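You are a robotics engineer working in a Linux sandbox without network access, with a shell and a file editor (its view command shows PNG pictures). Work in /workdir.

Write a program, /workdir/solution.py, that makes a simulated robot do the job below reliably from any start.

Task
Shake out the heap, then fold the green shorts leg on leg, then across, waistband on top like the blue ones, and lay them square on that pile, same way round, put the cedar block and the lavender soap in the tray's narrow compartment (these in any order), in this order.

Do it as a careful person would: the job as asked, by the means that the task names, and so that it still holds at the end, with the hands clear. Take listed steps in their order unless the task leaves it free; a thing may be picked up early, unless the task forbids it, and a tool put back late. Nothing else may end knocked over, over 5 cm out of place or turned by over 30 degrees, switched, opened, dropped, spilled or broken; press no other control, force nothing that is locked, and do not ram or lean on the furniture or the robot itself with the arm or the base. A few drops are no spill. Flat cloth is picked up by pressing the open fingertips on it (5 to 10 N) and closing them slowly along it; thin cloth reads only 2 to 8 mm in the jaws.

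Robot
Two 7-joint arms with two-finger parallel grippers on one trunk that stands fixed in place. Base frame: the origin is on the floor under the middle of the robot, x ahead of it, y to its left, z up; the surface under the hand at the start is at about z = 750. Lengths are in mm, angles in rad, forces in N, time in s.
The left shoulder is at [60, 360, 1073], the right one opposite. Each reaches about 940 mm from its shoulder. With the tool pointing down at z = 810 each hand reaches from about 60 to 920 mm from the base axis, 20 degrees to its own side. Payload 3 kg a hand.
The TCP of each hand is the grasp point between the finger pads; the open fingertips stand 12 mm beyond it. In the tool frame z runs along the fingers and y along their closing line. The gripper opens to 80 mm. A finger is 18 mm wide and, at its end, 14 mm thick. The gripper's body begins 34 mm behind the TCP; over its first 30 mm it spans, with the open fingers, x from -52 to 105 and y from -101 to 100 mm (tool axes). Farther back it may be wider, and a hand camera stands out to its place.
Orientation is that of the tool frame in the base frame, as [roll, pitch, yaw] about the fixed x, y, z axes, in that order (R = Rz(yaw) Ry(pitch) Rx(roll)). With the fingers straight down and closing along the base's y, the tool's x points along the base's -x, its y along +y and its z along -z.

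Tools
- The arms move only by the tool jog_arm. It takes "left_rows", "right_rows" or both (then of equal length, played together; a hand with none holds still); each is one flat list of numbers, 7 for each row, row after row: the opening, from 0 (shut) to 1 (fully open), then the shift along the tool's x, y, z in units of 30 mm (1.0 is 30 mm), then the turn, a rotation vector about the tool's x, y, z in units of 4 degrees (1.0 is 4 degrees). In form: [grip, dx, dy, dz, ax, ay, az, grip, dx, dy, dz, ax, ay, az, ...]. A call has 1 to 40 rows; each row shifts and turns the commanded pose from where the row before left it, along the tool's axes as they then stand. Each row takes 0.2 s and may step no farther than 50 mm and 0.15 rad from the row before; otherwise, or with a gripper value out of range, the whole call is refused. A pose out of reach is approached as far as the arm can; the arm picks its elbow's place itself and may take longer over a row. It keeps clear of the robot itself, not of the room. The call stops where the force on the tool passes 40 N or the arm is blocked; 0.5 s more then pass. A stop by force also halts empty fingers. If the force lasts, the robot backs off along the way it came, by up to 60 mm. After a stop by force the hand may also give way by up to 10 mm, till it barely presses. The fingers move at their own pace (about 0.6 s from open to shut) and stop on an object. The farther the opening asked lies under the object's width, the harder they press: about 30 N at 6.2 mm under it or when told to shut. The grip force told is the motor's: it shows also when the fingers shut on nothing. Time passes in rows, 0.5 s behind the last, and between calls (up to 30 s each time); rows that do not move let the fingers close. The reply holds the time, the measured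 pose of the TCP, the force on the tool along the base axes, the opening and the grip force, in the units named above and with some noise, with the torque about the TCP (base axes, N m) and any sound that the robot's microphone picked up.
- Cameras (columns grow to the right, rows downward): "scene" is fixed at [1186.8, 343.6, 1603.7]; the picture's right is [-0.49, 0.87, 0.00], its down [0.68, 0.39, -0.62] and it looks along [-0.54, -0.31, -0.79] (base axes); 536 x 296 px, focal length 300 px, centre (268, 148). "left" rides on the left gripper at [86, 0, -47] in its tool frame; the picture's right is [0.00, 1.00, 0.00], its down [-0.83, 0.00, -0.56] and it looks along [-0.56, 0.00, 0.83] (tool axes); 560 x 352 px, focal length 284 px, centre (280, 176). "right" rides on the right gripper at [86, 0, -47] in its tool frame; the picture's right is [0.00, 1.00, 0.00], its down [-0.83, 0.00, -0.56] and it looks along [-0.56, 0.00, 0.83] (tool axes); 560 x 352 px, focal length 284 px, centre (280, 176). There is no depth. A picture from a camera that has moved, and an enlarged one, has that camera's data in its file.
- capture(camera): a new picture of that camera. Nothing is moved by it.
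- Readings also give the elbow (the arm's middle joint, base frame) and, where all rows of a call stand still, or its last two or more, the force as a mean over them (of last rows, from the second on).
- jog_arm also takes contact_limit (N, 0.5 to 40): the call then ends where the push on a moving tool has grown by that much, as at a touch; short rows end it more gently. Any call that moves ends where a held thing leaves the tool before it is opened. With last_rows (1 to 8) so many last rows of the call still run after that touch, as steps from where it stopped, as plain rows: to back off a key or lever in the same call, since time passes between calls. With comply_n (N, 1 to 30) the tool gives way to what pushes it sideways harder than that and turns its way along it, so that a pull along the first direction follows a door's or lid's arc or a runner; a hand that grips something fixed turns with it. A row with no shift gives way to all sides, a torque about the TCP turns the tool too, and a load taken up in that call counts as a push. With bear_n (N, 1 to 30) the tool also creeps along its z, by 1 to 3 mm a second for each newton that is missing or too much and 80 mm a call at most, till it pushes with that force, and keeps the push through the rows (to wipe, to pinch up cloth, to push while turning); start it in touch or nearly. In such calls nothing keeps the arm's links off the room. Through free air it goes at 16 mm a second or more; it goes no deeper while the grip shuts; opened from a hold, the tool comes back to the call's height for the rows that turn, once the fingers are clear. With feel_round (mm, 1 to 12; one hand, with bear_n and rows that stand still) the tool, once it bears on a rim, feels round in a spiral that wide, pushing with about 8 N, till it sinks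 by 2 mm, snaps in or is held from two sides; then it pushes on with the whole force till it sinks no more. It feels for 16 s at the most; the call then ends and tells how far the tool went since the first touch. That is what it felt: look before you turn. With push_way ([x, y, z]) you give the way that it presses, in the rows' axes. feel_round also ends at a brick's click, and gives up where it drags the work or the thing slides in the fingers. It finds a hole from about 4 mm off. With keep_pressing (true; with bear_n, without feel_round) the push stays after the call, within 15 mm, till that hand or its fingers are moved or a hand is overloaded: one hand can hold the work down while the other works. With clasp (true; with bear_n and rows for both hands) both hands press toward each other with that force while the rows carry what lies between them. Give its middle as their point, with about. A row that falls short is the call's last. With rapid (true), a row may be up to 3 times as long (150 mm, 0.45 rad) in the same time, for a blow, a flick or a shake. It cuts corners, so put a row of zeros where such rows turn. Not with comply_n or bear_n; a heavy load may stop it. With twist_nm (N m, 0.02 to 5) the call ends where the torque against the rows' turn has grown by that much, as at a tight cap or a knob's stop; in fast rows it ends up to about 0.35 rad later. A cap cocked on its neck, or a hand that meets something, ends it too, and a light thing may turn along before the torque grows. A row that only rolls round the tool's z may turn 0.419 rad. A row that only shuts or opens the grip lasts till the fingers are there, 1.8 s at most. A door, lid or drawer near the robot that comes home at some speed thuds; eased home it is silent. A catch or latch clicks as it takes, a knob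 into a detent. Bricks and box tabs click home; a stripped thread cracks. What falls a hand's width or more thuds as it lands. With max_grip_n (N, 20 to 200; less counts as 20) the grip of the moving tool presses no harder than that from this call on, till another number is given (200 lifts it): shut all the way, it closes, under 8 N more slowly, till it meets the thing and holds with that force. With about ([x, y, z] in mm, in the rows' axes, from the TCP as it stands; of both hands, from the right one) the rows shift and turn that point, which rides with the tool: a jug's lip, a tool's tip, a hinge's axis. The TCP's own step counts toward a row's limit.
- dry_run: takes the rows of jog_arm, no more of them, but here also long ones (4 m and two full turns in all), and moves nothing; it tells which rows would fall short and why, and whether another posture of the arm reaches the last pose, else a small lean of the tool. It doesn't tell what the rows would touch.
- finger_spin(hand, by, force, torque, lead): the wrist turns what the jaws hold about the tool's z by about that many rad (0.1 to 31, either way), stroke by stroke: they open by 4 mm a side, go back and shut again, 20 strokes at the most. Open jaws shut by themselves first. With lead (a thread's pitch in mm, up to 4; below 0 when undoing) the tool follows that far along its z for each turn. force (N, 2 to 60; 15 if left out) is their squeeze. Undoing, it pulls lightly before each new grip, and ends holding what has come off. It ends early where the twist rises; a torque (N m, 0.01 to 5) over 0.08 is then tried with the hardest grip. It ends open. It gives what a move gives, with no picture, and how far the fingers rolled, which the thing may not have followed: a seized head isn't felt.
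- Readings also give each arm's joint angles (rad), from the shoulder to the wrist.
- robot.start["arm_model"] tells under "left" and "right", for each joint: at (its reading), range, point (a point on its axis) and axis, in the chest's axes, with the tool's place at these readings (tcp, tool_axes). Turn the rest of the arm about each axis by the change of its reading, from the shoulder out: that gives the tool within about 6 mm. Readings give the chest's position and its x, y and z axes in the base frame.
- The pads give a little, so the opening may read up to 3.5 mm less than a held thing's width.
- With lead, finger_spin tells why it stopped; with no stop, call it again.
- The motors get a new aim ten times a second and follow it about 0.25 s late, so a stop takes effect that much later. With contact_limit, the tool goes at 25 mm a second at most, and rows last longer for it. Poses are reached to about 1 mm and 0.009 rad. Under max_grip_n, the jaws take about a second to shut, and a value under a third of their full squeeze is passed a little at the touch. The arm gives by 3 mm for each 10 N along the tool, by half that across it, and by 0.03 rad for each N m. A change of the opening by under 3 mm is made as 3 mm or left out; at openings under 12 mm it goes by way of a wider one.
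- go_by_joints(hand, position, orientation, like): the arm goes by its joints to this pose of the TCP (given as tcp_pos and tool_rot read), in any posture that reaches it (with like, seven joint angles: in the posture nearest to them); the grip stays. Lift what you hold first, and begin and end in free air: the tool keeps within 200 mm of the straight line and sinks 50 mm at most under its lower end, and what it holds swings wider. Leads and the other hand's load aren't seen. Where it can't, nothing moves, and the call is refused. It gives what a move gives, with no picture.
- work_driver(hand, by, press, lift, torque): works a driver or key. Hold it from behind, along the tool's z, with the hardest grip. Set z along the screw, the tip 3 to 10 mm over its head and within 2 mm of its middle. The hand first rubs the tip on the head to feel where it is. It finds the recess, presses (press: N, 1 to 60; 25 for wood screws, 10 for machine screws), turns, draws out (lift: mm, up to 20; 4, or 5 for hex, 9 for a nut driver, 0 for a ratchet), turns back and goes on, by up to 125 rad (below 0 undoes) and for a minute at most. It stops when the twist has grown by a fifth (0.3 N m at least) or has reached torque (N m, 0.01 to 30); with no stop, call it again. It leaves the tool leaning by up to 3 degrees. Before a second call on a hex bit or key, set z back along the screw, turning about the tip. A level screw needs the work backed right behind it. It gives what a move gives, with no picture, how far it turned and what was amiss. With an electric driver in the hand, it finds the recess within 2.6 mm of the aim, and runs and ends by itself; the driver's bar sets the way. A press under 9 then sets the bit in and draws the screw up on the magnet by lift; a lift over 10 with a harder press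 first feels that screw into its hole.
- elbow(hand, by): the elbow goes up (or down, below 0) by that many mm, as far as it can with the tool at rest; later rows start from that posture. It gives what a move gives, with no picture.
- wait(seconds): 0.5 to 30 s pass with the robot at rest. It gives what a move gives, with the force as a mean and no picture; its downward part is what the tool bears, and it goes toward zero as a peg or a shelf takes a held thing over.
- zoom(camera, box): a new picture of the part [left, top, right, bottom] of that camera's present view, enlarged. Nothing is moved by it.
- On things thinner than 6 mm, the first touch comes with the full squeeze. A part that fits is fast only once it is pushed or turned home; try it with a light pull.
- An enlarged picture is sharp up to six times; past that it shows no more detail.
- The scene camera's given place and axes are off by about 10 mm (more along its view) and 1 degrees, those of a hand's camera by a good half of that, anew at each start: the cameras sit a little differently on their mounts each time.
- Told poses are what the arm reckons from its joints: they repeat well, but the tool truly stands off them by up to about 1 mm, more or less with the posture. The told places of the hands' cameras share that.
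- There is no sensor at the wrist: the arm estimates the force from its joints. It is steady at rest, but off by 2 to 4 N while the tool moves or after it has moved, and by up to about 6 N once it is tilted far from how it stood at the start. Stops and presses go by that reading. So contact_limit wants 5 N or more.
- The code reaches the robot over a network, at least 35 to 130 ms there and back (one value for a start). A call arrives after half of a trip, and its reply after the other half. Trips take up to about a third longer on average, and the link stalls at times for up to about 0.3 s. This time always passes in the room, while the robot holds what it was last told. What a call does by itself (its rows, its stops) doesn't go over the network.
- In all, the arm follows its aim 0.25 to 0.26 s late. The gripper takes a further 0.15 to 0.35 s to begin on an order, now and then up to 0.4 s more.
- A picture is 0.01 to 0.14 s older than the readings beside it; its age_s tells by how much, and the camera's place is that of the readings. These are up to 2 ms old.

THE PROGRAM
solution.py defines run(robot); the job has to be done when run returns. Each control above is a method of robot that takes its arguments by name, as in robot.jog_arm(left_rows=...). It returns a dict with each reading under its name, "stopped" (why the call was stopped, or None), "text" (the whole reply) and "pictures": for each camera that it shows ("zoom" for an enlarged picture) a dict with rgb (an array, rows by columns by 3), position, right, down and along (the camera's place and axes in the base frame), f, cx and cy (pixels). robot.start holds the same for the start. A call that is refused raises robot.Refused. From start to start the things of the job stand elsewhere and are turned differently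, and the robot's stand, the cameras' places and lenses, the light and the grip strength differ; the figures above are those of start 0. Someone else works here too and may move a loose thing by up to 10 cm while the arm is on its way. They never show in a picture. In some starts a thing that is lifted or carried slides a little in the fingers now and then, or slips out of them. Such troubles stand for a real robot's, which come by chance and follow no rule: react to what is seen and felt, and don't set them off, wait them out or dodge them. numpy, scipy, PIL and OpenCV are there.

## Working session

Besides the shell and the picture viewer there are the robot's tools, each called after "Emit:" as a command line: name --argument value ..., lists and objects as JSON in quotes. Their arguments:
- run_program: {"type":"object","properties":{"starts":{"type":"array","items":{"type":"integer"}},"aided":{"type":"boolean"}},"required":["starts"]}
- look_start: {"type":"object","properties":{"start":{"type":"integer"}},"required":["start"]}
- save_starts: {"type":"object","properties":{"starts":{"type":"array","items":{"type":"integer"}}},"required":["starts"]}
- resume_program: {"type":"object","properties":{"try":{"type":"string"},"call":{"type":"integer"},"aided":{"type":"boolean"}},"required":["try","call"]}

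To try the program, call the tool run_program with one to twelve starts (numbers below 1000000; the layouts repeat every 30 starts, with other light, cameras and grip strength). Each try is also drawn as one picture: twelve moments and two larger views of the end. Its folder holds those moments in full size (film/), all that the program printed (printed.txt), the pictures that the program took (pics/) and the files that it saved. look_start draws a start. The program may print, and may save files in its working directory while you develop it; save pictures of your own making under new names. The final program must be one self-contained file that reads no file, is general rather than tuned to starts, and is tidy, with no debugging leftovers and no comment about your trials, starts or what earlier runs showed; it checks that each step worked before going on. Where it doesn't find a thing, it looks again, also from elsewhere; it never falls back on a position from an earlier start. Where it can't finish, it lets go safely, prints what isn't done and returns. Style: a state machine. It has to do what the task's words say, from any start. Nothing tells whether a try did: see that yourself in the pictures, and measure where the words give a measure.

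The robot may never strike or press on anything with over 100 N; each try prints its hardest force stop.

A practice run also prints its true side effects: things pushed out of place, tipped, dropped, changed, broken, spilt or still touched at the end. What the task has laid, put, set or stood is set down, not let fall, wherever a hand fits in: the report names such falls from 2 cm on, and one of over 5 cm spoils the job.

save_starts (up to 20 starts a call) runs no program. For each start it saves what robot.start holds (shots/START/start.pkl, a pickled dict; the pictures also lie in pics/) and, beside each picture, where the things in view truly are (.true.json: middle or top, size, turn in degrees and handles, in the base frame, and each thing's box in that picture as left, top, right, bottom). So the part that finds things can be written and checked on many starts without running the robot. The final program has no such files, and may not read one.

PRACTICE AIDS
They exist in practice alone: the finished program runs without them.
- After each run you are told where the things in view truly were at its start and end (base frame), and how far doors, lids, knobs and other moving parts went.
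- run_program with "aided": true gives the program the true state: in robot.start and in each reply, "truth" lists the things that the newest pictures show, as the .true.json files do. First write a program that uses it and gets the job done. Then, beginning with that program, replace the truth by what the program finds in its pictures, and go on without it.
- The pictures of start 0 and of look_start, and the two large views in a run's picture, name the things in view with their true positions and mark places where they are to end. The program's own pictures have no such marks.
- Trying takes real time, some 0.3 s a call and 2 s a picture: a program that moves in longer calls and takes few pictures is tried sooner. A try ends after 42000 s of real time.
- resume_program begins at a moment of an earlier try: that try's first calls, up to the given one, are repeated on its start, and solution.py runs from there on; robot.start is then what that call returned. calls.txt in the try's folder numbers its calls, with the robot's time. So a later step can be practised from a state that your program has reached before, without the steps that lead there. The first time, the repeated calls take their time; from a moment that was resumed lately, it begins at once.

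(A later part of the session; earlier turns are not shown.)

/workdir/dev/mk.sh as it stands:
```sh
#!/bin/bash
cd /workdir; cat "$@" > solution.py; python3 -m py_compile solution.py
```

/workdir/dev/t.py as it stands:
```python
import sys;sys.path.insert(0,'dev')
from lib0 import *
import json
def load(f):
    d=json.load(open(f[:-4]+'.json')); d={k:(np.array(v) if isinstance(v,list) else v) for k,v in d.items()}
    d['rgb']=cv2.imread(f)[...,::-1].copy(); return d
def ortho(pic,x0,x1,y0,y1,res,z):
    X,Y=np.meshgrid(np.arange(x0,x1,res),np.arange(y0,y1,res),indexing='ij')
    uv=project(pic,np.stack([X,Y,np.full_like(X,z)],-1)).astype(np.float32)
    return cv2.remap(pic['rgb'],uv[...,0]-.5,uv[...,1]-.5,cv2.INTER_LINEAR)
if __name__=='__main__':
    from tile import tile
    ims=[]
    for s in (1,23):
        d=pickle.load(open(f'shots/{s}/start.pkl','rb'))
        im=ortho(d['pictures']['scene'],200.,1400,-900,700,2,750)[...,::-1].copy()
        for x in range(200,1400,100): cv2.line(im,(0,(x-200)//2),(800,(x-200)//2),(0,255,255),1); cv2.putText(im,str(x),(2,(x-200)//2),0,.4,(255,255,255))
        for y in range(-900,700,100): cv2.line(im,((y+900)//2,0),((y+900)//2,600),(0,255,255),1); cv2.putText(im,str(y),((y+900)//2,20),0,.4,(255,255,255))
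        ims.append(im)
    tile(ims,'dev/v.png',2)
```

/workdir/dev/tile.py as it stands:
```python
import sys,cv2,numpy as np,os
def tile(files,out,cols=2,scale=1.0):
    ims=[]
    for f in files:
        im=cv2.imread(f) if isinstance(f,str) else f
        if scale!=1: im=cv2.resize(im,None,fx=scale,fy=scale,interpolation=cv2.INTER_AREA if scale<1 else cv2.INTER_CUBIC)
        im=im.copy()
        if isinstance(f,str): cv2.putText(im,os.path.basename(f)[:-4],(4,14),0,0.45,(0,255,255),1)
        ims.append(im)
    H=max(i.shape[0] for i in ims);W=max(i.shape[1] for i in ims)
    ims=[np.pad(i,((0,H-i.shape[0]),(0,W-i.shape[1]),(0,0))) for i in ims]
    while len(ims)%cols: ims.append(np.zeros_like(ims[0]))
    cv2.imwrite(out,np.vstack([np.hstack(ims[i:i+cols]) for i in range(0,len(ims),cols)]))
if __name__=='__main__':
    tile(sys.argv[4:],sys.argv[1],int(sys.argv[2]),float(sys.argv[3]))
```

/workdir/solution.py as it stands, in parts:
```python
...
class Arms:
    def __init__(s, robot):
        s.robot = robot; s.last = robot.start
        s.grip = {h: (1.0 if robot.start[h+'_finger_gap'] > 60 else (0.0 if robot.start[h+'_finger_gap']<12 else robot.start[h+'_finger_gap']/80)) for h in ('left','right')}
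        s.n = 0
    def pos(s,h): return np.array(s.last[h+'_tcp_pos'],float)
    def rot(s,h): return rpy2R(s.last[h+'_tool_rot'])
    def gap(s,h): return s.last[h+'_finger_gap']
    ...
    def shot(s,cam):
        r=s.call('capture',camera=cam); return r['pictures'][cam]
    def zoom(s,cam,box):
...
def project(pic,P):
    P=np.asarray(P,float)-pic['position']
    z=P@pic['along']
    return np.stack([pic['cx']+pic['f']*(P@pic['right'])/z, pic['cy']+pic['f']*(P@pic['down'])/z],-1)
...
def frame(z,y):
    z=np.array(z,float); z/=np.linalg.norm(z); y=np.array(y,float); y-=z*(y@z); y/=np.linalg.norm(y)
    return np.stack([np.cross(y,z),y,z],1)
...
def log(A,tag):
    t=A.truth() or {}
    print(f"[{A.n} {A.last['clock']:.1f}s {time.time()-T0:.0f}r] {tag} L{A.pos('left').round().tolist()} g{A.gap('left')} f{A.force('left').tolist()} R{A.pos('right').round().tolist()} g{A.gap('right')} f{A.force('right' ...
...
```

View /workdir/dev/v.png

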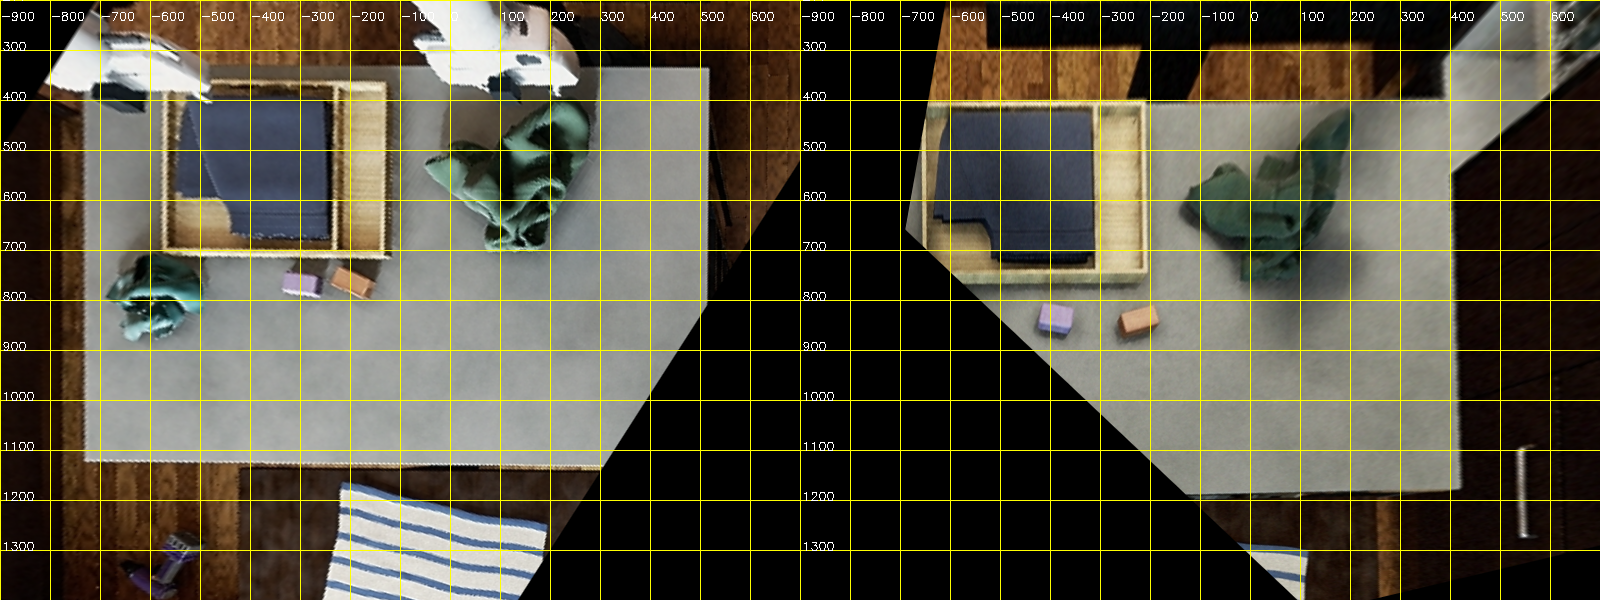

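```bash
cd /workdir && cat > dev/core.py <<'E'
import cv2
import numpy as np
from scipy import ndimage, optimize
from scipy.spatial.transform import Rotation

HANDS = ("left", "right")
SIDE = {"left": 1.0, "right": -1.0}
OTHER = {"left": "right", "right": "left"}
SHOULDER = {"left": np.array([60.0, 360.0, 1073.0]), "right": np.array([60.0, -360.0, 1073.0])}
TABLE_Z = 750.0
TIP = 12.0                 # the fingertips stand this far beyond the TCP
WRIST_BACK = 207.0         # from the TCP back to the wrist, along the tool
WRIST_OFFSET = 88.0        # from the tool's axis to the wrist's centre
WRIST_REACH = 695.0        # shoulder to wrist centre, with a margin
CAMERA_AT = np.array([86.0, 0.0, -47.0])
CAMERA_AXES = np.array([[0.0, 1.0, 0.0], [-0.8268, 0.0, -0.5625], [-0.5625, 0.0, 0.8268]]).T
UP = np.array([0.0, 0.0, 1.0])


# ---------------------------------------------------------------- geometry

def unit(v):
    v = np.asarray(v, float)
    return v / max(np.linalg.norm(v), 1e-9)


def heading(v):
    return float(np.degrees(np.arctan2(v[1], v[0])))


def direction(degrees):
    return np.array([np.cos(np.radians(degrees)), np.sin(np.radians(degrees))])


def wrap(degrees, period=360.0):
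    return (degrees + period / 2) % period - period / 2


def left_of(v):
    return np.array([-v[1], v[0]])


def at(xy, z):
    return np.array([xy[0], xy[1], z], float)


def turn(axis, degrees):
    return Rotation.from_rotvec(unit(axis) * np.radians(degrees)).as_matrix()


def down(yaw):
    """Fingers down. At yaw 0 they close along y and the camera is on the robot's side."""
    return turn(UP, yaw) @ np.diag([-1.0, 1.0, -1.0])


def tip_toward(rot, way, degrees):
    """Swings the fingers toward a level direction."""
    return turn([way[1], -way[0], 0.0], degrees) @ rot


def wrist_state(hand, pos, rot):
    """Distance from the shoulder to the wrist's centre, and the roll of the last joint."""
    back = SHOULDER[hand] - (pos - WRIST_BACK * rot[:, 2])
    inward = unit(back - rot[:, 2] * (back @ rot[:, 2]))
    roll = np.degrees(np.arctan2(-np.cross(inward, rot[:, 0]) @ rot[:, 2], inward @ rot[:, 0]))
    return np.linalg.norm(back - WRIST_OFFSET * inward), wrap(SIDE[hand] * roll + 45.0) - 45.0


def within_reach(hand, pos, rot):
    """The orientation, leaned outward just as far as it takes to reach the position."""
    outward = unit((pos - SHOULDER[hand])[:2])
    best = None
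    for lean in np.arange(0.0, 71.0, 1.0):
        leaned = tip_toward(rot, outward, lean)
        stretch = wrist_state(hand, pos, leaned)[0]
        if stretch <= WRIST_REACH:
            return leaned
        if best is None or stretch < best[0]:
            best = stretch, leaned
    return best[1]


def camera_pose(eye, target, yaw):
    """Tool pose that puts a hand's camera at the eye, looking at the target."""
    along = unit(np.asarray(target, float) - eye)
    right = at(direction(yaw + 90.0), 0.0)
    right = unit(right - along * (right @ along))
    rot = np.stack([right, np.cross(along, right), along], 1) @ CAMERA_AXES.T
    rot = Rotation.from_matrix(rot).as_matrix()
    return np.asarray(eye, float) - rot @ CAMERA_AT, rot


def project(pic, points):
    rel = np.asarray(points, float) - pic["position"]
    depth = np.maximum(rel @ pic["along"], 1.0)
    return np.stack([pic["cx"] + pic["f"] * (rel @ pic["right"]) / depth,
                     pic["cy"] + pic["f"] * (rel @ pic["down"]) / depth], -1)


def unproject(pic, pixels, z):
    pixels = np.asarray(pixels, float)
    ray = ((pixels[..., :1] - pic["cx"]) * pic["right"]
           + (pixels[..., 1:] - pic["cy"]) * pic["down"]) / pic["f"] + pic["along"]
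    return pic["position"] + ray * ((z - pic["position"][2]) / ray[..., 2:])


# ---------------------------------------------------------------- the arms

class Way:
    """A waypoint of one hand. What is left out stays as it was."""

    def __init__(self, pos=None, yaw=None, tilt=None, grip=None):
        self.pos, self.yaw, self.tilt, self.grip = pos, yaw, tilt, grip


def tilt_toward(way, degrees):
    """A tilt: the level vector toward which the fingers swing, as long as the angle."""
    return unit(way[:2]) * degrees


def orientation(yaw, tilt):
    angle = np.linalg.norm(tilt)
    return tip_toward(down(yaw), tilt, angle) if angle > 1e-6 else down(yaw)


def yaw_and_tilt(hand, pos, rot):
    """Splits an orientation into a tilt and the yaw on the wrist's own side of its limits."""
    angle = np.degrees(np.arccos(np.clip(-rot[2, 2], -1.0, 1.0)))
    tilt = tilt_toward(rot[:2, 2], angle)
    upright = tip_toward(rot, tilt, -angle) if angle > 1e-6 else rot
    return wrist_yaw(hand, pos, heading(-upright[:2, 0])), tilt


def wrist_yaw(hand, pos, yaw):
    middle = heading(pos - SHOULDER[hand]) - 45.0 * SIDE[hand]
    return middle + wrap(yaw - middle)


class Arms:
    """Both arms, moved through waypoints in the base frame."""

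    def __init__(self, robot):
        self.robot = robot
        self.last = robot.start
        self.grip = {h: self.gap(h) / 80.0 if self.gap(h) > 15.0 else 0.0 for h in HANDS}
        self.grip = {h: min(g, 1.0) for h, g in self.grip.items()}
        self.aim = {h: (self.pos(h), self.rot(h)) for h in HANDS}
        self.wish = {h: yaw_and_tilt(h, *self.aim[h]) for h in HANDS}

    def pos(self, hand):
        return np.array(self.last[hand + "_tcp_pos"], float)

    def rot(self, hand):
        return Rotation.from_euler("xyz", self.last[hand + "_tool_rot"]).as_matrix()

    def gap(self, hand):
        return float(self.last[hand + "_finger_gap"])

    def force(self, hand):
        return np.array(self.last[hand + "_force"], float)

    def call(self, name, **arguments):
        reply = getattr(self.robot, name)(**arguments)
        if "left_tcp_pos" in reply:
            self.last = reply
        return reply

    def picture(self, camera):
        return self.call("capture", camera=camera)["pictures"][camera]

    def zoom(self, camera, box):
        return self.call("zoom", camera=camera, box=[int(v) for v in box])["pictures"]["zoom"]

    def rows(self, hand, track):
        pos, rot = self.aim[hand]
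        rows = []
        for next_pos, next_rot, grip in track:
            shift = rot.T @ (next_pos - pos) / 30.0
            spin = Rotation.from_matrix(rot.T @ next_rot).as_rotvec() / np.radians(4.0)
            rows += [float(v) for v in (grip, *shift, *spin)]
            pos, rot = next_pos, next_rot
        return rows

    def play(self, tracks, **options):
        """Plays tracks of (position, orientation, grip). True if all hands got to their ends."""
        length = len(next(iter(tracks.values())))
        for first in range(0, length, 40):
            parts = {h: track[first:first + 40] for h, track in tracks.items()}
            reply = self.call("jog_arm", **{h + "_rows": self.rows(h, p) for h, p in parts.items()},
                              **options)
            arrived = not reply["stopped"]
            for hand, part in parts.items():
                pos, rot, self.grip[hand] = part[-1]
                there = (np.linalg.norm(self.pos(hand) - pos) < 12.0
                         and Rotation.from_matrix(rot.T @ self.rot(hand)).magnitude() < 0.08)
                if there and not reply["stopped"] and "bear_n" not in options:
                    self.aim[hand] = pos, rot
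                else:
                    self.aim[hand] = self.pos(hand), self.rot(hand)
                    if not there and "bear_n" not in options:
                        self.wish[hand] = yaw_and_tilt(hand, *self.aim[hand])
                        arrived = False
            if not arrived:
                return False
        return True

    def plan(self, ways, step, spin):
        state = {h: (self.aim[h][0], *self.wish[h], self.grip[h]) for h in ways}
        tracks = {h: [] for h in ways}
        for leg in zip(*ways.values()):
            goal = {h: tuple(old if new is None else new for old, new in
                             zip(state[h], (w.pos, w.yaw, w.tilt, w.grip))) for h, w in zip(ways, leg)}
            before = {h: tracks[h][-1][1] if tracks[h] else self.aim[h][1] for h in ways}
            count = max(max(np.linalg.norm(np.asarray(goal[h][0]) - state[h][0]) / step,
                            np.hypot(goal[h][1] - state[h][1],
                                     np.linalg.norm(goal[h][2] - state[h][2])) / spin)
                        for h in ways)
            count = max(int(np.ceil(count - 1e-6)), 1)
            samples = {h: [self.sample(h, state[h], goal[h], (i + 1) / count) for i in range(count)]
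                       for h in ways}
            for i in range(count):
                swing = max(np.degrees(Rotation.from_matrix(before[h].T @ samples[h][i][1]).magnitude())
                            for h in ways)
                pieces = max(int(np.ceil(swing / (spin + 0.3))), 1)
                for h in ways:
                    start = tracks[h][-1][0] if tracks[h] else self.aim[h][0]
                    pos, rot, grip = samples[h][i]
                    twist = Rotation.from_matrix(before[h].T @ rot).as_rotvec()
                    tracks[h] += [(start + (pos - start) * t,
                                   before[h] @ Rotation.from_rotvec(twist * t).as_matrix(), grip)
                                  for t in np.arange(1, pieces + 1) / pieces]
                    before[h] = rot
            state = goal
        for h in ways:
            self.wish[h] = state[h][1], np.asarray(state[h][2], float)
        return tracks

    @staticmethod
    def sample(hand, start, goal, t):
        pos, yaw, tilt = (a + (np.asarray(b, float) - a) * t for a, b in zip(start[:3], goal[:3]))
        return pos, within_reach(hand, pos, orientation(yaw, tilt)), goal[3]

    def move(self, ways, step=48.0, hold=0, **options):
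        """Moves the named hands together, each through its own list of waypoints."""
        ways = {h: w if isinstance(w, list) else [w] for h, w in ways.items()}
        longest = max(len(w) for w in ways.values())
        ways = {h: w + [Way()] * (longest - len(w)) for h, w in ways.items()}
        if step > 49.0:
            options["rapid"] = True
        tracks = self.plan(ways, step, 17.0 if step > 49.0 else 8.0)
        return self.play({h: t + t[-1:] * hold for h, t in tracks.items()}, **options)
E
cat > dev/dbg.py <<'E'

import time as _time, pickle as _pickle
_T0=_time.time(); _LOG=open('log.txt','w'); _DATA=[]
def dlog(*a):
    print(*a,file=_LOG,flush=True)
_call=Arms.call
def _logged(self,name,**k):
    r=_call(self,name,**k)
    self.n=getattr(self,'n',0)+1
    extra=[l for l in r['text'].split('\n') if not l.startswith(('left_','right_','chest','clock','left joints','right joints','pictures'))]
    t=truth(r) or {}
    if name in('capture','zoom'):
        for c,p in r['pictures'].items():
            _pickle.dump({'pic':p,'cam':k['camera'],'truth':r.get('truth'),'tcp':{h:(self.pos(h),self.rot(h),self.gap(h)) for h in HANDS},'tag':getattr(self,'tag','')},open(f'p{self.n:03d}.pkl','wb'))
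        dlog(f"[{self.n}] {name} {k['camera']} {getattr(self,'tag','')}")
    else:
        f=lambda v:' '.join(f'{x:.0f}' for x in v)
        dlog(f"[{self.n} {r.get('clock',0):.1f}s {_time.time()-_T0:.0f}r] {getattr(self,'tag','')} "+' '.join(f"{h[0].upper()}({f(self.pos(h))}) g{self.gap(h)} f({f(self.force(h))})" for h in HANDS),'|',' / '.join(f(c) for c in t.get('own_corners',[])+[t.get('neck',[])]),t.get('lies_open',''),t.get('top_z',''),' '.join(extra)[:400])
    return r
Arms.call=_logged
def truth(r,name='green shorts'):
    for x in r.get('truth') or []:
        if x['name']==name: return x
def variant(robot,n):
    return int(abs(robot.start['left_tcp_pos'][0]*10+robot.start['right_tcp_pos'][1]*30))%n
E
cat > dev/mock.py <<'E'
import sys,pickle,numpy as np,cv2,json,os,importlib.util
from scipy.spatial.transform import Rotation as Rot
class Refused(Exception): pass
class Mock:
    Refused=Refused
    def __init__(s,start=1,render=None):
        s.start=pickle.load(open(f'/workdir/shots/{start}/start.pkl','rb')); s.m=s.start['arm_model']
        s.truth=json.load(open(f'/workdir/shots/{start}/pics/000_scene.true.json'))['things']; s.start['truth']=s.truth
        s.q={h:np.array(s.m[h]['at']) for h in s.m}; s.clock=0; s.g={h:80. for h in s.m}; s.render=render
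        s.cmd={h:s.fk(h,s.q[h])[:2] for h in s.m}; s.n=0
    def fk(s,h,q):
        m=s.m[h]; R=np.eye(3); t=np.zeros(3); ax=[];pt=[]
        for i in range(7):
            a=np.array(m['axis'][i]); p=np.array(m['point'][i]); ax.append(R@a); pt.append(R@p+t)
            Q=Rot.from_rotvec(a/np.linalg.norm(a)*(q[i]-m['at'][i])).as_matrix(); t=t+R@(p-Q@p); R=R@Q
        p=R@np.array(m['tcp'])+t; T=Rot.from_matrix(R@np.array(m['tool_axes']).T).as_matrix()
        J=np.array([np.r_[np.cross(a,p-b),a*300] for a,b in zip(ax,pt)]).T
        return p+[0,0,1073],T,J,pt
    def ik(s,h,p,R):
        q=s.q[h].copy(); lo,hi=np.array(s.m[h]['range']).T; lo=lo.copy(); lo[3]=0.55
        for it in range(25):
            P,T,J,_=s.fk(h,q); e=np.r_[p-P,Rot.from_matrix(R@T.T).as_rotvec()*300]
            if it>2 and np.abs(e).max()<.2: break
            Ji=J.T@np.linalg.inv(J@J.T+100*np.eye(6)); n=np.zeros(7); n[2]=-.05*q[2]*(it<3)
            q=np.clip(q+np.clip(Ji@e+(np.eye(7)-Ji@J)@n,-.2,.2),lo,hi)
        s.q[h]=q; return np.linalg.norm(e[:3]),np.linalg.norm(e[3:])/300
    def reply(s):
        r={'stopped':None,'text':'','pictures':{},'clock':s.clock,'truth':s.truth}
        for h in s.m:
            p,R=s.fk(h,s.q[h])[:2]
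            r.update({h+'_tcp_pos':p.tolist(),h+'_tool_rot':Rot.from_matrix(R).as_euler('xyz').tolist(),h+'_finger_gap':round(max(s.g[h],4),1),h+'_force':[0,0,0],h+'_gripper_force':0,h+'_joint angles':s.q[h].tolist()})
        return r
    def jog_arm(s,left_rows=None,right_rows=None,**k):
        s.n+=1; rows={h:np.array(r).reshape(-1,7) for h,r in (('left',left_rows),('right',right_rows)) if r is not None}
        n={len(r) for r in rows.values()}; assert len(n)==1; n=n.pop(); assert 1<=n<=40
        lim=3 if k.get('rapid') else 1; worst={}; near=1e9
        for i in range(n):
            for h,r in rows.items():
                g,d,w=r[i,0],r[i,1:4]*30,r[i,4:]*np.radians(4)
                assert 0<=g<=1 and np.linalg.norm(d)<=50*lim and np.linalg.norm(w)<=.15*lim,(h,i,g,d,w)
                p,R=s.cmd[h]; s.cmd[h]=(p+R@d,R@Rot.from_rotvec(w).as_matrix()); s.g[h]=g*80
                e=s.ik(h,*s.cmd[h])
                if e[0]>3 or e[1]>.03: worst[h]=(i,n,np.round(e,2),s.cmd[h][0].round(),s.q[h].round(2))
            near=min(near,s.clearance())
        if worst: print('call',s.n,'SHORT',worst)
        if near<15: print('call',s.n,'NEAR',round(near))
        for h in worst: s.cmd[h]=s.fk(h,s.q[h])[:2]
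        s.clock+=n*.2+.6; return s.reply()
    def clearance(s):
        B={}
        for h in s.m:
            p,R,_,pt=s.fk(h,s.q[h]); pt=[x+[0,0,1073] for x in pt]
            b=[(pt[3]+(pt[4]-pt[3])*t,60) for t in np.linspace(0,1,6)]+[(p-R[:,2]*z,50) for z in (130,170,210,260)]+[(p+R@[0,y,-65],33) for y in (-70,-35,0,35,70)]+[(p+R@[80,0,-55],28),(p,10)]
            B[h]=(np.array([x[0] for x in b]),np.array([x[1] for x in b]))
        return (np.linalg.norm(B['left'][0][:,None]-B['right'][0][None],axis=2)-B['left'][1][:,None]-B['right'][1][None]).min()
    def wait(s,seconds): s.n+=1; s.clock+=seconds; return s.reply()
    def cam(s,c):
        if c=='scene': return dict(s.start['pictures']['scene'])
        p,R=s.fk(c,s.q[c])[:2]
        return dict(position=p+R@[86,0,-47],right=R@[0,1,0],down=R@[-.8268,0,-.5625],along=R@[-.5625,0,.8268],f=283.5,cx=280.,cy=176.,rgb=np.zeros((352,560,3),np.uint8))
    def draw(s,pic):
        src=s.render(s) if s.render else s.start['pictures']['scene']
        H,W=pic['rgb'].shape[:2]; u,v=np.meshgrid(np.arange(W)+.5,np.arange(H)+.5)
        d=((u-pic['cx'])[...,None]*pic['right']+(v-pic['cy'])[...,None]*pic['down'])/pic['f']+pic['along']
        P=pic['position']+d*((750-pic['position'][2])/np.minimum(d[...,2:],-1e-3))-src['position']; z=np.maximum(P@src['along'],1)
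        pic['rgb']=cv2.remap(src['rgb'],(src['cx']+src['f']*(P@src['right'])/z-.5).astype('f'),(src['cy']+src['f']*(P@src['down'])/z-.5).astype('f'),cv2.INTER_LINEAR)
        return pic
    def capture(s,camera):
        s.n+=1; r=s.reply(); r['pictures']={camera:s.draw(s.cam(camera))}; return r
    def zoom(s,camera,box):
        s.n+=1; p=s.cam(camera); H,W=p['rgb'].shape[:2]; k=min(W/(box[2]-box[0]),H/(box[3]-box[1]))
        p['cx']=W/2+(p['cx']-(box[0]+box[2])/2)*k; p['cy']=H/2+(p['cy']-(box[1]+box[3])/2)*k; p['f']*=k
        r=s.reply(); r['pictures']={'zoom':s.draw(p)}; return r
def load_solution():
    os.makedirs('/tmp/mock',exist_ok=True); os.chdir('/tmp/mock')
    sp=importlib.util.spec_from_file_location('solution','/workdir/solution.py'); m=importlib.util.module_from_spec(sp); sp.loader.exec_module(m); return m
if __name__=='__main__':
    m=load_solution()
    for st in sys.argv[1:]:
        r=Mock(int(st))
        if hasattr(m,'mock_setup'): m.mock_setup(r)
        m.run(r); print('clock',r.clock,'calls',r.n)
E
cat > dev/vis.py <<'E'


# ---------------------------------------------------------------- seeing

class Map:
    """A grid on a level plane; rows run along x, columns along y."""

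    def __init__(self, x0, x1, y0, y1, cell):
        self.origin, self.cell = np.array([x0, y0], float), float(cell)
        self.xy = np.stack(np.meshgrid(np.arange(x0, x1, cell), np.arange(y0, y1, cell), indexing="ij"), -1)

    def pixels(self, pic, z):
        points = np.concatenate([self.xy, np.full(self.xy.shape[:2] + (1,), z)], -1)
        return (project(pic, points) - 0.5).astype(np.float32)

    def view(self, pic, layer, z, outside=0.0):
        """A layer of the picture as it lies on the plane at height z."""
        pixels = self.pixels(pic, z)
        return cv2.remap(layer, pixels[..., 0], pixels[..., 1], cv2.INTER_LINEAR,
                         borderMode=cv2.BORDER_CONSTANT, borderValue=outside)

    def outline(self, mask):
        contours = cv2.findContours(mask.astype(np.uint8), cv2.RETR_EXTERNAL, cv2.CHAIN_APPROX_NONE)[0]
        return self.origin + max(contours, key=cv2.contourArea)[:, 0, ::-1] * self.cell


def colours(pic):
    """Log ratios green/red and green/blue, and log brightness, each relative to the grey table."""
    logs = np.log(cv2.GaussianBlur(pic["rgb"].astype(np.float32), (0, 0), 0.7) + 6.0)
    layers = np.dstack([logs[..., 1] - logs[..., 0], logs[..., 1] - logs[..., 2], logs[..., 1]])
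    some = layers[::4, ::4].reshape(-1, 3)
    grey = some[(abs(some[:, 0] + 0.02) < 0.1) & (abs(some[:, 1] - 0.06) < 0.12) & (some[:, 2] > 4.4)]
    table = np.median(grey, 0) if len(grey) > 200 else np.array([-0.02, 0.07, 5.0])
    return layers - table.astype(np.float32)


def greenness(layers):
    """Above zero on the green cloth, also in its dark folds."""
    over_red, over_blue, light = np.moveaxis(layers, -1, 0)
    return np.minimum(np.minimum(over_red - 0.05, over_blue + 0.02),
                      0.5 * (over_red + over_blue) - 0.07 - 0.05 * np.clip(light + 0.3, -0.4, 0.6))


def largest(mask):
    labels, count = ndimage.label(mask)
    if count == 0:
        return mask
    return labels == 1 + np.argmax(ndimage.sum(mask, labels, np.arange(1, count + 1)))


def cloth_mask(grid, pic, z):
    green = grid.view(pic, greenness(colours(pic)), z, -1.0) > 0
    green = cv2.morphologyEx(green.astype(np.uint8), cv2.MORPH_OPEN, np.ones((3, 3), np.uint8))
    green = cv2.morphologyEx(green, cv2.MORPH_CLOSE, np.ones((5, 5), np.uint8))
    return ndimage.binary_fill_holes(largest(green > 0))
E
cat > dev/e3.py <<'E'

def grasp_pose(hand, xy, closing, yaw_now, freedom=0.15):
    best=None
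    for off in (0,10,-10,20,-20,30,-30,45,-45,60,-60,75,-75,90):
        for flip in (90,-90):
            yaw=wrist_yaw(hand,at(xy,0),closing+off+flip)
            for lean in (0,8,-8,15,-15,22,-22,30,-30,35,-35):
                if lean>15: continue
                tilt=direction(yaw)*lean
                pos=at(xy,TABLE_Z+TIP); rot=orientation(yaw,tilt)
                s,roll=wrist_state(hand,pos,rot)
                if s>WRIST_REACH or not -195<roll<105: continue
                cost=abs(off)*freedom*4+abs(lean)+abs(yaw-yaw_now)*0.1
                if best is None or cost<best[0]: best=cost,yaw,tilt
    return best and best[1:]

def pinch(A,grasps,opening,n):
    """grasps: hand -> (xy,yaw,tilt)"""
    ways={}
    for h,(xy,yaw,tilt) in grasps.items():
        z=orientation(yaw,tilt)[:,2]; tip=at(xy,TABLE_Z+4+9*np.hypot(*z[:2]))
        ways[h]=[Way(tip-z*TIP+UP*100,yaw,tilt,opening)]
    A.move(ways,step=90)
    A.move({h:Way(w[0].pos-UP*95) for h,w in ways.items()},step=32)
    A.play({h:[(*A.aim[h],opening)]*3+[(*A.aim[h],g) for g in np.linspace(opening,0,n+1)[1:]] for h in grasps},bear_n=7)
    if A.last['stopped']:
        A.play({h:[(*A.aim[h],0.)]*2 for h in grasps})

def shake(A,hands,d,n=2):
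    tr={}
    for h in hands:
        p,R=A.aim[h]; tr[h]=[(p+d,R,0),(p+d,R,0),(p,R,0),(p,R,0)]*n
    A.play(tr,rapid=True)

GRID=Map(250,1130,-350,620,2)
def find_tip(A,h):
    pic=A.picture(h); m=cloth_mask(GRID,pic,TABLE_Z+8)
    P=GRID.xy[m]; s=P[:,1]*SIDE[h]; top=np.percentile(s,99.9)
    t=P[s>=top].mean(0); near=P[np.linalg.norm(P-t,axis=1)<60]
    u=unit(t-near.mean(0)); near=P[np.linalg.norm(P-t,axis=1)<35]
    g=t-unit(t-near.mean(0))*22
    dlog('tip',h,t.round(),g.round(),round(heading(u)))
    return g,heading(u)

def looks(A,tag):
    A.tag=tag
    A.move({'left':[Way(A.aim['left'][0]+UP*90),Way([620,450,1200],-90,np.zeros(2),1.)],'right':[Way(A.aim['right'][0]+UP*90),Way([600,-130,1200],90,np.zeros(2),1.)]},step=100)
    A.picture('left');A.picture('right');A.picture('scene')
    p,R=camera_pose(np.array([620,150,1280.]),[620,150,750],-90); yaw,tilt=yaw_and_tilt('left',p,R)
    A.move({'left':Way(p,yaw,tilt),'right':Way([500,-330,1100])},step=100)
    A.picture('left')
    for b in ([120,0,400,176],[160,130,440,306]): A.zoom('left',b)

def mock_setup(r):
    r.truth[0]['own_corners']=[[400,-100,751],[400,450,751],[790,0,751],[790,380,751]]; r.truth[0]['neck']=[790,190,751]

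def run(robot):
    A=Arms(robot); v=variant(robot,12); Z=np.zeros(2); n=(2,4,6)[v%3]
    dlog('variant',v)
    A.tag='start'
    A.move({'left':Way([540,330,1080],-90),'right':Way([500,-260,1080],90)},step=100)
    h='left'; count=3 if v%2 else 4
    for i in range(count):
        A.tag=f'hand{i}'
        g,u=find_tip(A,h)
        c=np.clip(wrap(u+90,180),-35,35)
        pinch(A,{h:(g,*grasp_pose(h,g,c,-90*SIDE[h]))},0.75,n)
        t=truth(A.last)
        if t: dlog('NEAREST',np.linalg.norm(np.array(t['own_corners'])-A.pos(h),axis=1).round(),A.gap(h))
        if i==count-1: break
        o=OTHER[h]; s=SIDE[h]
        y0=-20 if h=='left' else 170
        if i: A.move({o:Way(grip=1.)})
        A.move({h:[Way(A.aim[h][0]+UP*120),Way([500,y0,1460],-90*s,Z)],o:[Way(),Way([500,-260 if o=='right' else 420,1080],90*s,Z)]},step=75)
        shake(A,[h],np.array([0,0,-100.]),1)
        A.move({h:[Way([500,y0+20*s,1380]),Way([500,y0+330*s,1090])]})
        h=o
    A.tag='HH'
    A.move({'left':[Way(A.aim['left'][0]+UP*100),Way([700,430,1290],-90,Z),Way([760,470,1290])],'right':[Way(A.aim['right'][0]+UP*30),Way([700,-100,1290],90,Z),Way([760,-130,1290])]},step=60)
    shake(A,HANDS,np.array([-100.,0,0]),2)
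    A.picture('scene')
    A.move({'left':[Way([760,470,1230]),Way([350,470,820])],'right':[Way([760,-130,1230]),Way([350,-130,820])]})
    A.move({k:Way(grip=.8) for k in HANDS})
    looks(A,'lookHH')
    t=truth(A.last); C=np.array(t['own_corners'])[:,:2]; N=np.array(t['neck'][:2])
    W=sorted(C[2:],key=lambda p:-p[1]); gr={}
    if np.linalg.norm(W[0]-W[1])<220: return
    body=np.array(t['centre'][:2])
    for k,w in zip(HANDS,W):
        e=unit(N-w); d=left_of(e); d*=np.sign(d@(body-N)); g=w+e*28+d*8
        p=grasp_pose(k,g,heading(d),-90*SIDE[k])
        if p is None: dlog('unreachable',k,g); return
        gr[k]=(g,*p)
    dlog(gr); A.tag='WW'
    A.move({'left':Way([600,380,1050],-90,Z)},step=100)
    pinch(A,gr,0.7,n)
    yw={k:gr[k][1]-wrap(heading(W[0]-W[1])-90) for k in HANDS}
    half=168
    x0,x1=(830,380) if v//2%2 else (370,800)
    A.move({k:[Way(A.aim[k][0]+UP*100),Way([(x0+600)/2,180+half*SIDE[k],1300],yw[k],Z)] for k in HANDS},step=60)
    shake(A,HANDS,np.array([-110.,0,0]),2)
    A.picture('scene')
    A.move({k:[Way([x0,180+half*SIDE[k],1280]),Way([x0,180+half*SIDE[k],1220]),Way([x1,180+half*SIDE[k],785])] for k in HANDS})
    A.move({k:Way(grip=.8) for k in HANDS})
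    looks(A,'lookWW')
E
dev/mk.sh dev/core.py dev/vis.py dev/dbg.py dev/e3.py; time python3 dev/mock.py 1 3; cut -c1-110 /tmp/mock/log.txt | grep -v "capture\|zoom" | tail -32
```

```text
clock 64.6 calls 50
clock 75.80000000000003 calls 58
[16 26.0s 2r] hand1 L(500 420 1080) g80.0 f(0 0 0) R(500 -160 1090) g4.0 f(0 0 0) | 400 -100 751 / 400 450 751
tip left [584. 324.] [588. 302.] 100
[18 27.2s 2r] hand2 L(588 302 866) g60.0 f(0 0 0) R(500 -160 1090) g4.0 f(0 0 0) | 400 -100 751 / 400 450 751 
[19 28.4s 2r] hand2 L(588 302 771) g60.0 f(0 0 0) R(500 -160 1090) g4.0 f(0 0 0) | 400 -100 751 / 400 450 751 
[20 30.0s 2r] hand2 L(588 302 771) g4.0 f(0 0 0) R(500 -160 1090) g4.0 f(0 0 0) | 400 -100 751 / 400 450 751 /
NEAREST [444. 240. 364. 218.] 4.0
[21 30.8s 2r] hand2 L(588 302 771) g4.0 f(0 0 0) R(500 -160 1090) g80.0 f(0 0 0) | 400 -100 751 / 400 450 751 
[22 33.6s 2r] hand2 L(500 -20 1460) g4.0 f(0 0 0) R(500 -260 1080) g80.0 f(0 0 0) | 400 -100 751 / 400 450 751
[23 35.0s 2r] hand2 L(500 -20 1460) g4.0 f(0 0 0) R(500 -260 1080) g80.0 f(0 0 0) | 400 -100 751 / 400 450 751
[24 38.2s 2r] hand2 L(500 310 1090) g4.0 f(0 0 0) R(500 -260 1080) g80.0 f(0 0 0) | 400 -100 751 / 400 450 751
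tip right [668. -33.] [668. -11.] -86
[26 39.8s 2r] hand3 L(500 310 1090) g4.0 f(0 0 0) R(668 -11 866) g60.0 f(0 0 0) | 400 -100 751 / 400 450 751 /
[27 41.0s 2r] hand3 L(500 310 1090) g4.0 f(0 0 0) R(668 -11 771) g60.0 f(0 0 0) | 400 -100 751 / 400 450 751 /
[28 42.6s 2r] hand3 L(500 310 1090) g4.0 f(0 0 0) R(668 -11 771) g4.0 f(0 0 0) | 400 -100 751 / 400 450 751 / 
NEAREST [283. 533. 124. 410.] 4.0
[29 45.8s 2r] HH L(760 470 1290) g4.0 f(0 0 0) R(760 -130 1290) g4.0 f(0 0 0) | 400 -100 751 / 400 450 751 / 7
[30 48.0s 2r] HH L(760 470 1290) g4.0 f(0 0 0) R(760 -130 1290) g4.0 f(0 0 0) | 400 -100 751 / 400 450 751 / 7
[32 51.8s 2r] HH L(350 470 820) g4.0 f(0 0 0) R(350 -130 820) g4.0 f(0 0 0) | 400 -100 751 / 400 450 751 / 790
[33 52.6s 2r] HH L(350 470 820) g64.0 f(0 0 0) R(350 -130 820) g64.0 f(0 0 0) | 400 -100 751 / 400 450 751 / 7
[34 54.2s 2r] lookHH L(620 450 1200) g80.0 f(0 0 0) R(600 -130 1200) g80.0 f(0 0 0) | 400 -100 751 / 400 450 7
[38 55.6s 2r] lookHH L(620 105 1193) g80.0 f(0 0 0) R(500 -330 1100) g80.0 f(0 0 0) | 400 -100 751 / 400 450 7
{'left': (array([782., 352.]), -90.0, array([ 0., -0.])), 'right': (array([782.,  28.]), 30.0, array([12.99038
[42 57.0s 2r] WW L(600 380 1050) g80.0 f(0 0 0) R(500 -330 1100) g80.0 f(0 0 0) | 400 -100 751 / 400 450 751 /
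[43 58.8s 3r] WW L(782 352 866) g56.0 f(0 0 0) R(779 26 868) g56.0 f(0 0 0) | 400 -100 751 / 400 450 751 / 790
[44 60.0s 3r] WW L(782 352 771) g56.0 f(0 0 0) R(779 26 773) g56.0 f(0 0 0) | 400 -100 751 / 400 450 751 / 790
[45 61.6s 3r] WW L(782 352 771) g4.0 f(0 0 0) R(779 26 773) g4.0 f(0 0 0) | 400 -100 751 / 400 450 751 / 790 0
[46 64.2s 3r] WW L(715 348 1300) g4.0 f(0 0 0) R(715 12 1300) g4.0 f(0 0 0) | 400 -100 751 / 400 450 751 / 790
[47 66.4s 3r] WW L(715 348 1300) g4.0 f(0 0 0) R(715 12 1300) g4.0 f(0 0 0) | 400 -100 751 / 400 450 751 / 790
[49 71.8s 3r] WW L(380 348 785) g4.0 f(0 0 0) R(380 12 785) g4.0 f(0 0 0) | 400 -100 751 / 400 450 751 / 790 0
[50 72.6s 3r] WW L(380 348 785) g64.0 f(0 0 0) R(380 12 785) g64.0 f(0 0 0) | 400 -100 751 / 400 450 751 / 790
[51 74.4s 3r] lookWW L(620 450 1200) g80.0 f(0 0 0) R(600 -130 1200) g80.0 f(0 0 0) | 400 -100 751 / 400 450 7
[55 75.8s 3r] lookWW L(620 105 1193) g80.0 f(0 0 0) R(500 -330 1100) g80.0 f(0 0 0) | 400 -100 751 / 400 450 7
real	0m3.635s
user	0m3.391s
sys	0m0.287s
```

```bash
cd /workdir && cat > dev/t2.py <<'E'
import sys,pickle,glob;sys.path.insert(0,'dev');sys.path.insert(0,'.')
from t import load
from tile import tile
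exec(open('dev/core.py').read()); exec(open('dev/vis.py').read())
ims=[]
pics=[pickle.load(open(f'shots/{s}/start.pkl','rb'))['pictures']['left'] for s in range(0,30,2)]+[load(sorted(glob.glob(f'runs/005_start{s}/pics/*left.png'))[-1]) for s in range(4)]+[load('runs/004_start0/pics/002_left.png')]
for p in pics:
    g=greenness(colours(p))>0
    im=p['rgb'][...,::-1].copy()
    cv2.drawContours(im,cv2.findContours(g.astype('u1'),cv2.RETR_LIST,cv2.CHAIN_APPROX_NONE)[0],-1,(0,0,255),1)
    ims.append(im)
tile(ims,'dev/v.png',4,0.7)
E
python3 dev/t2.py
```

```text
(no output)
```

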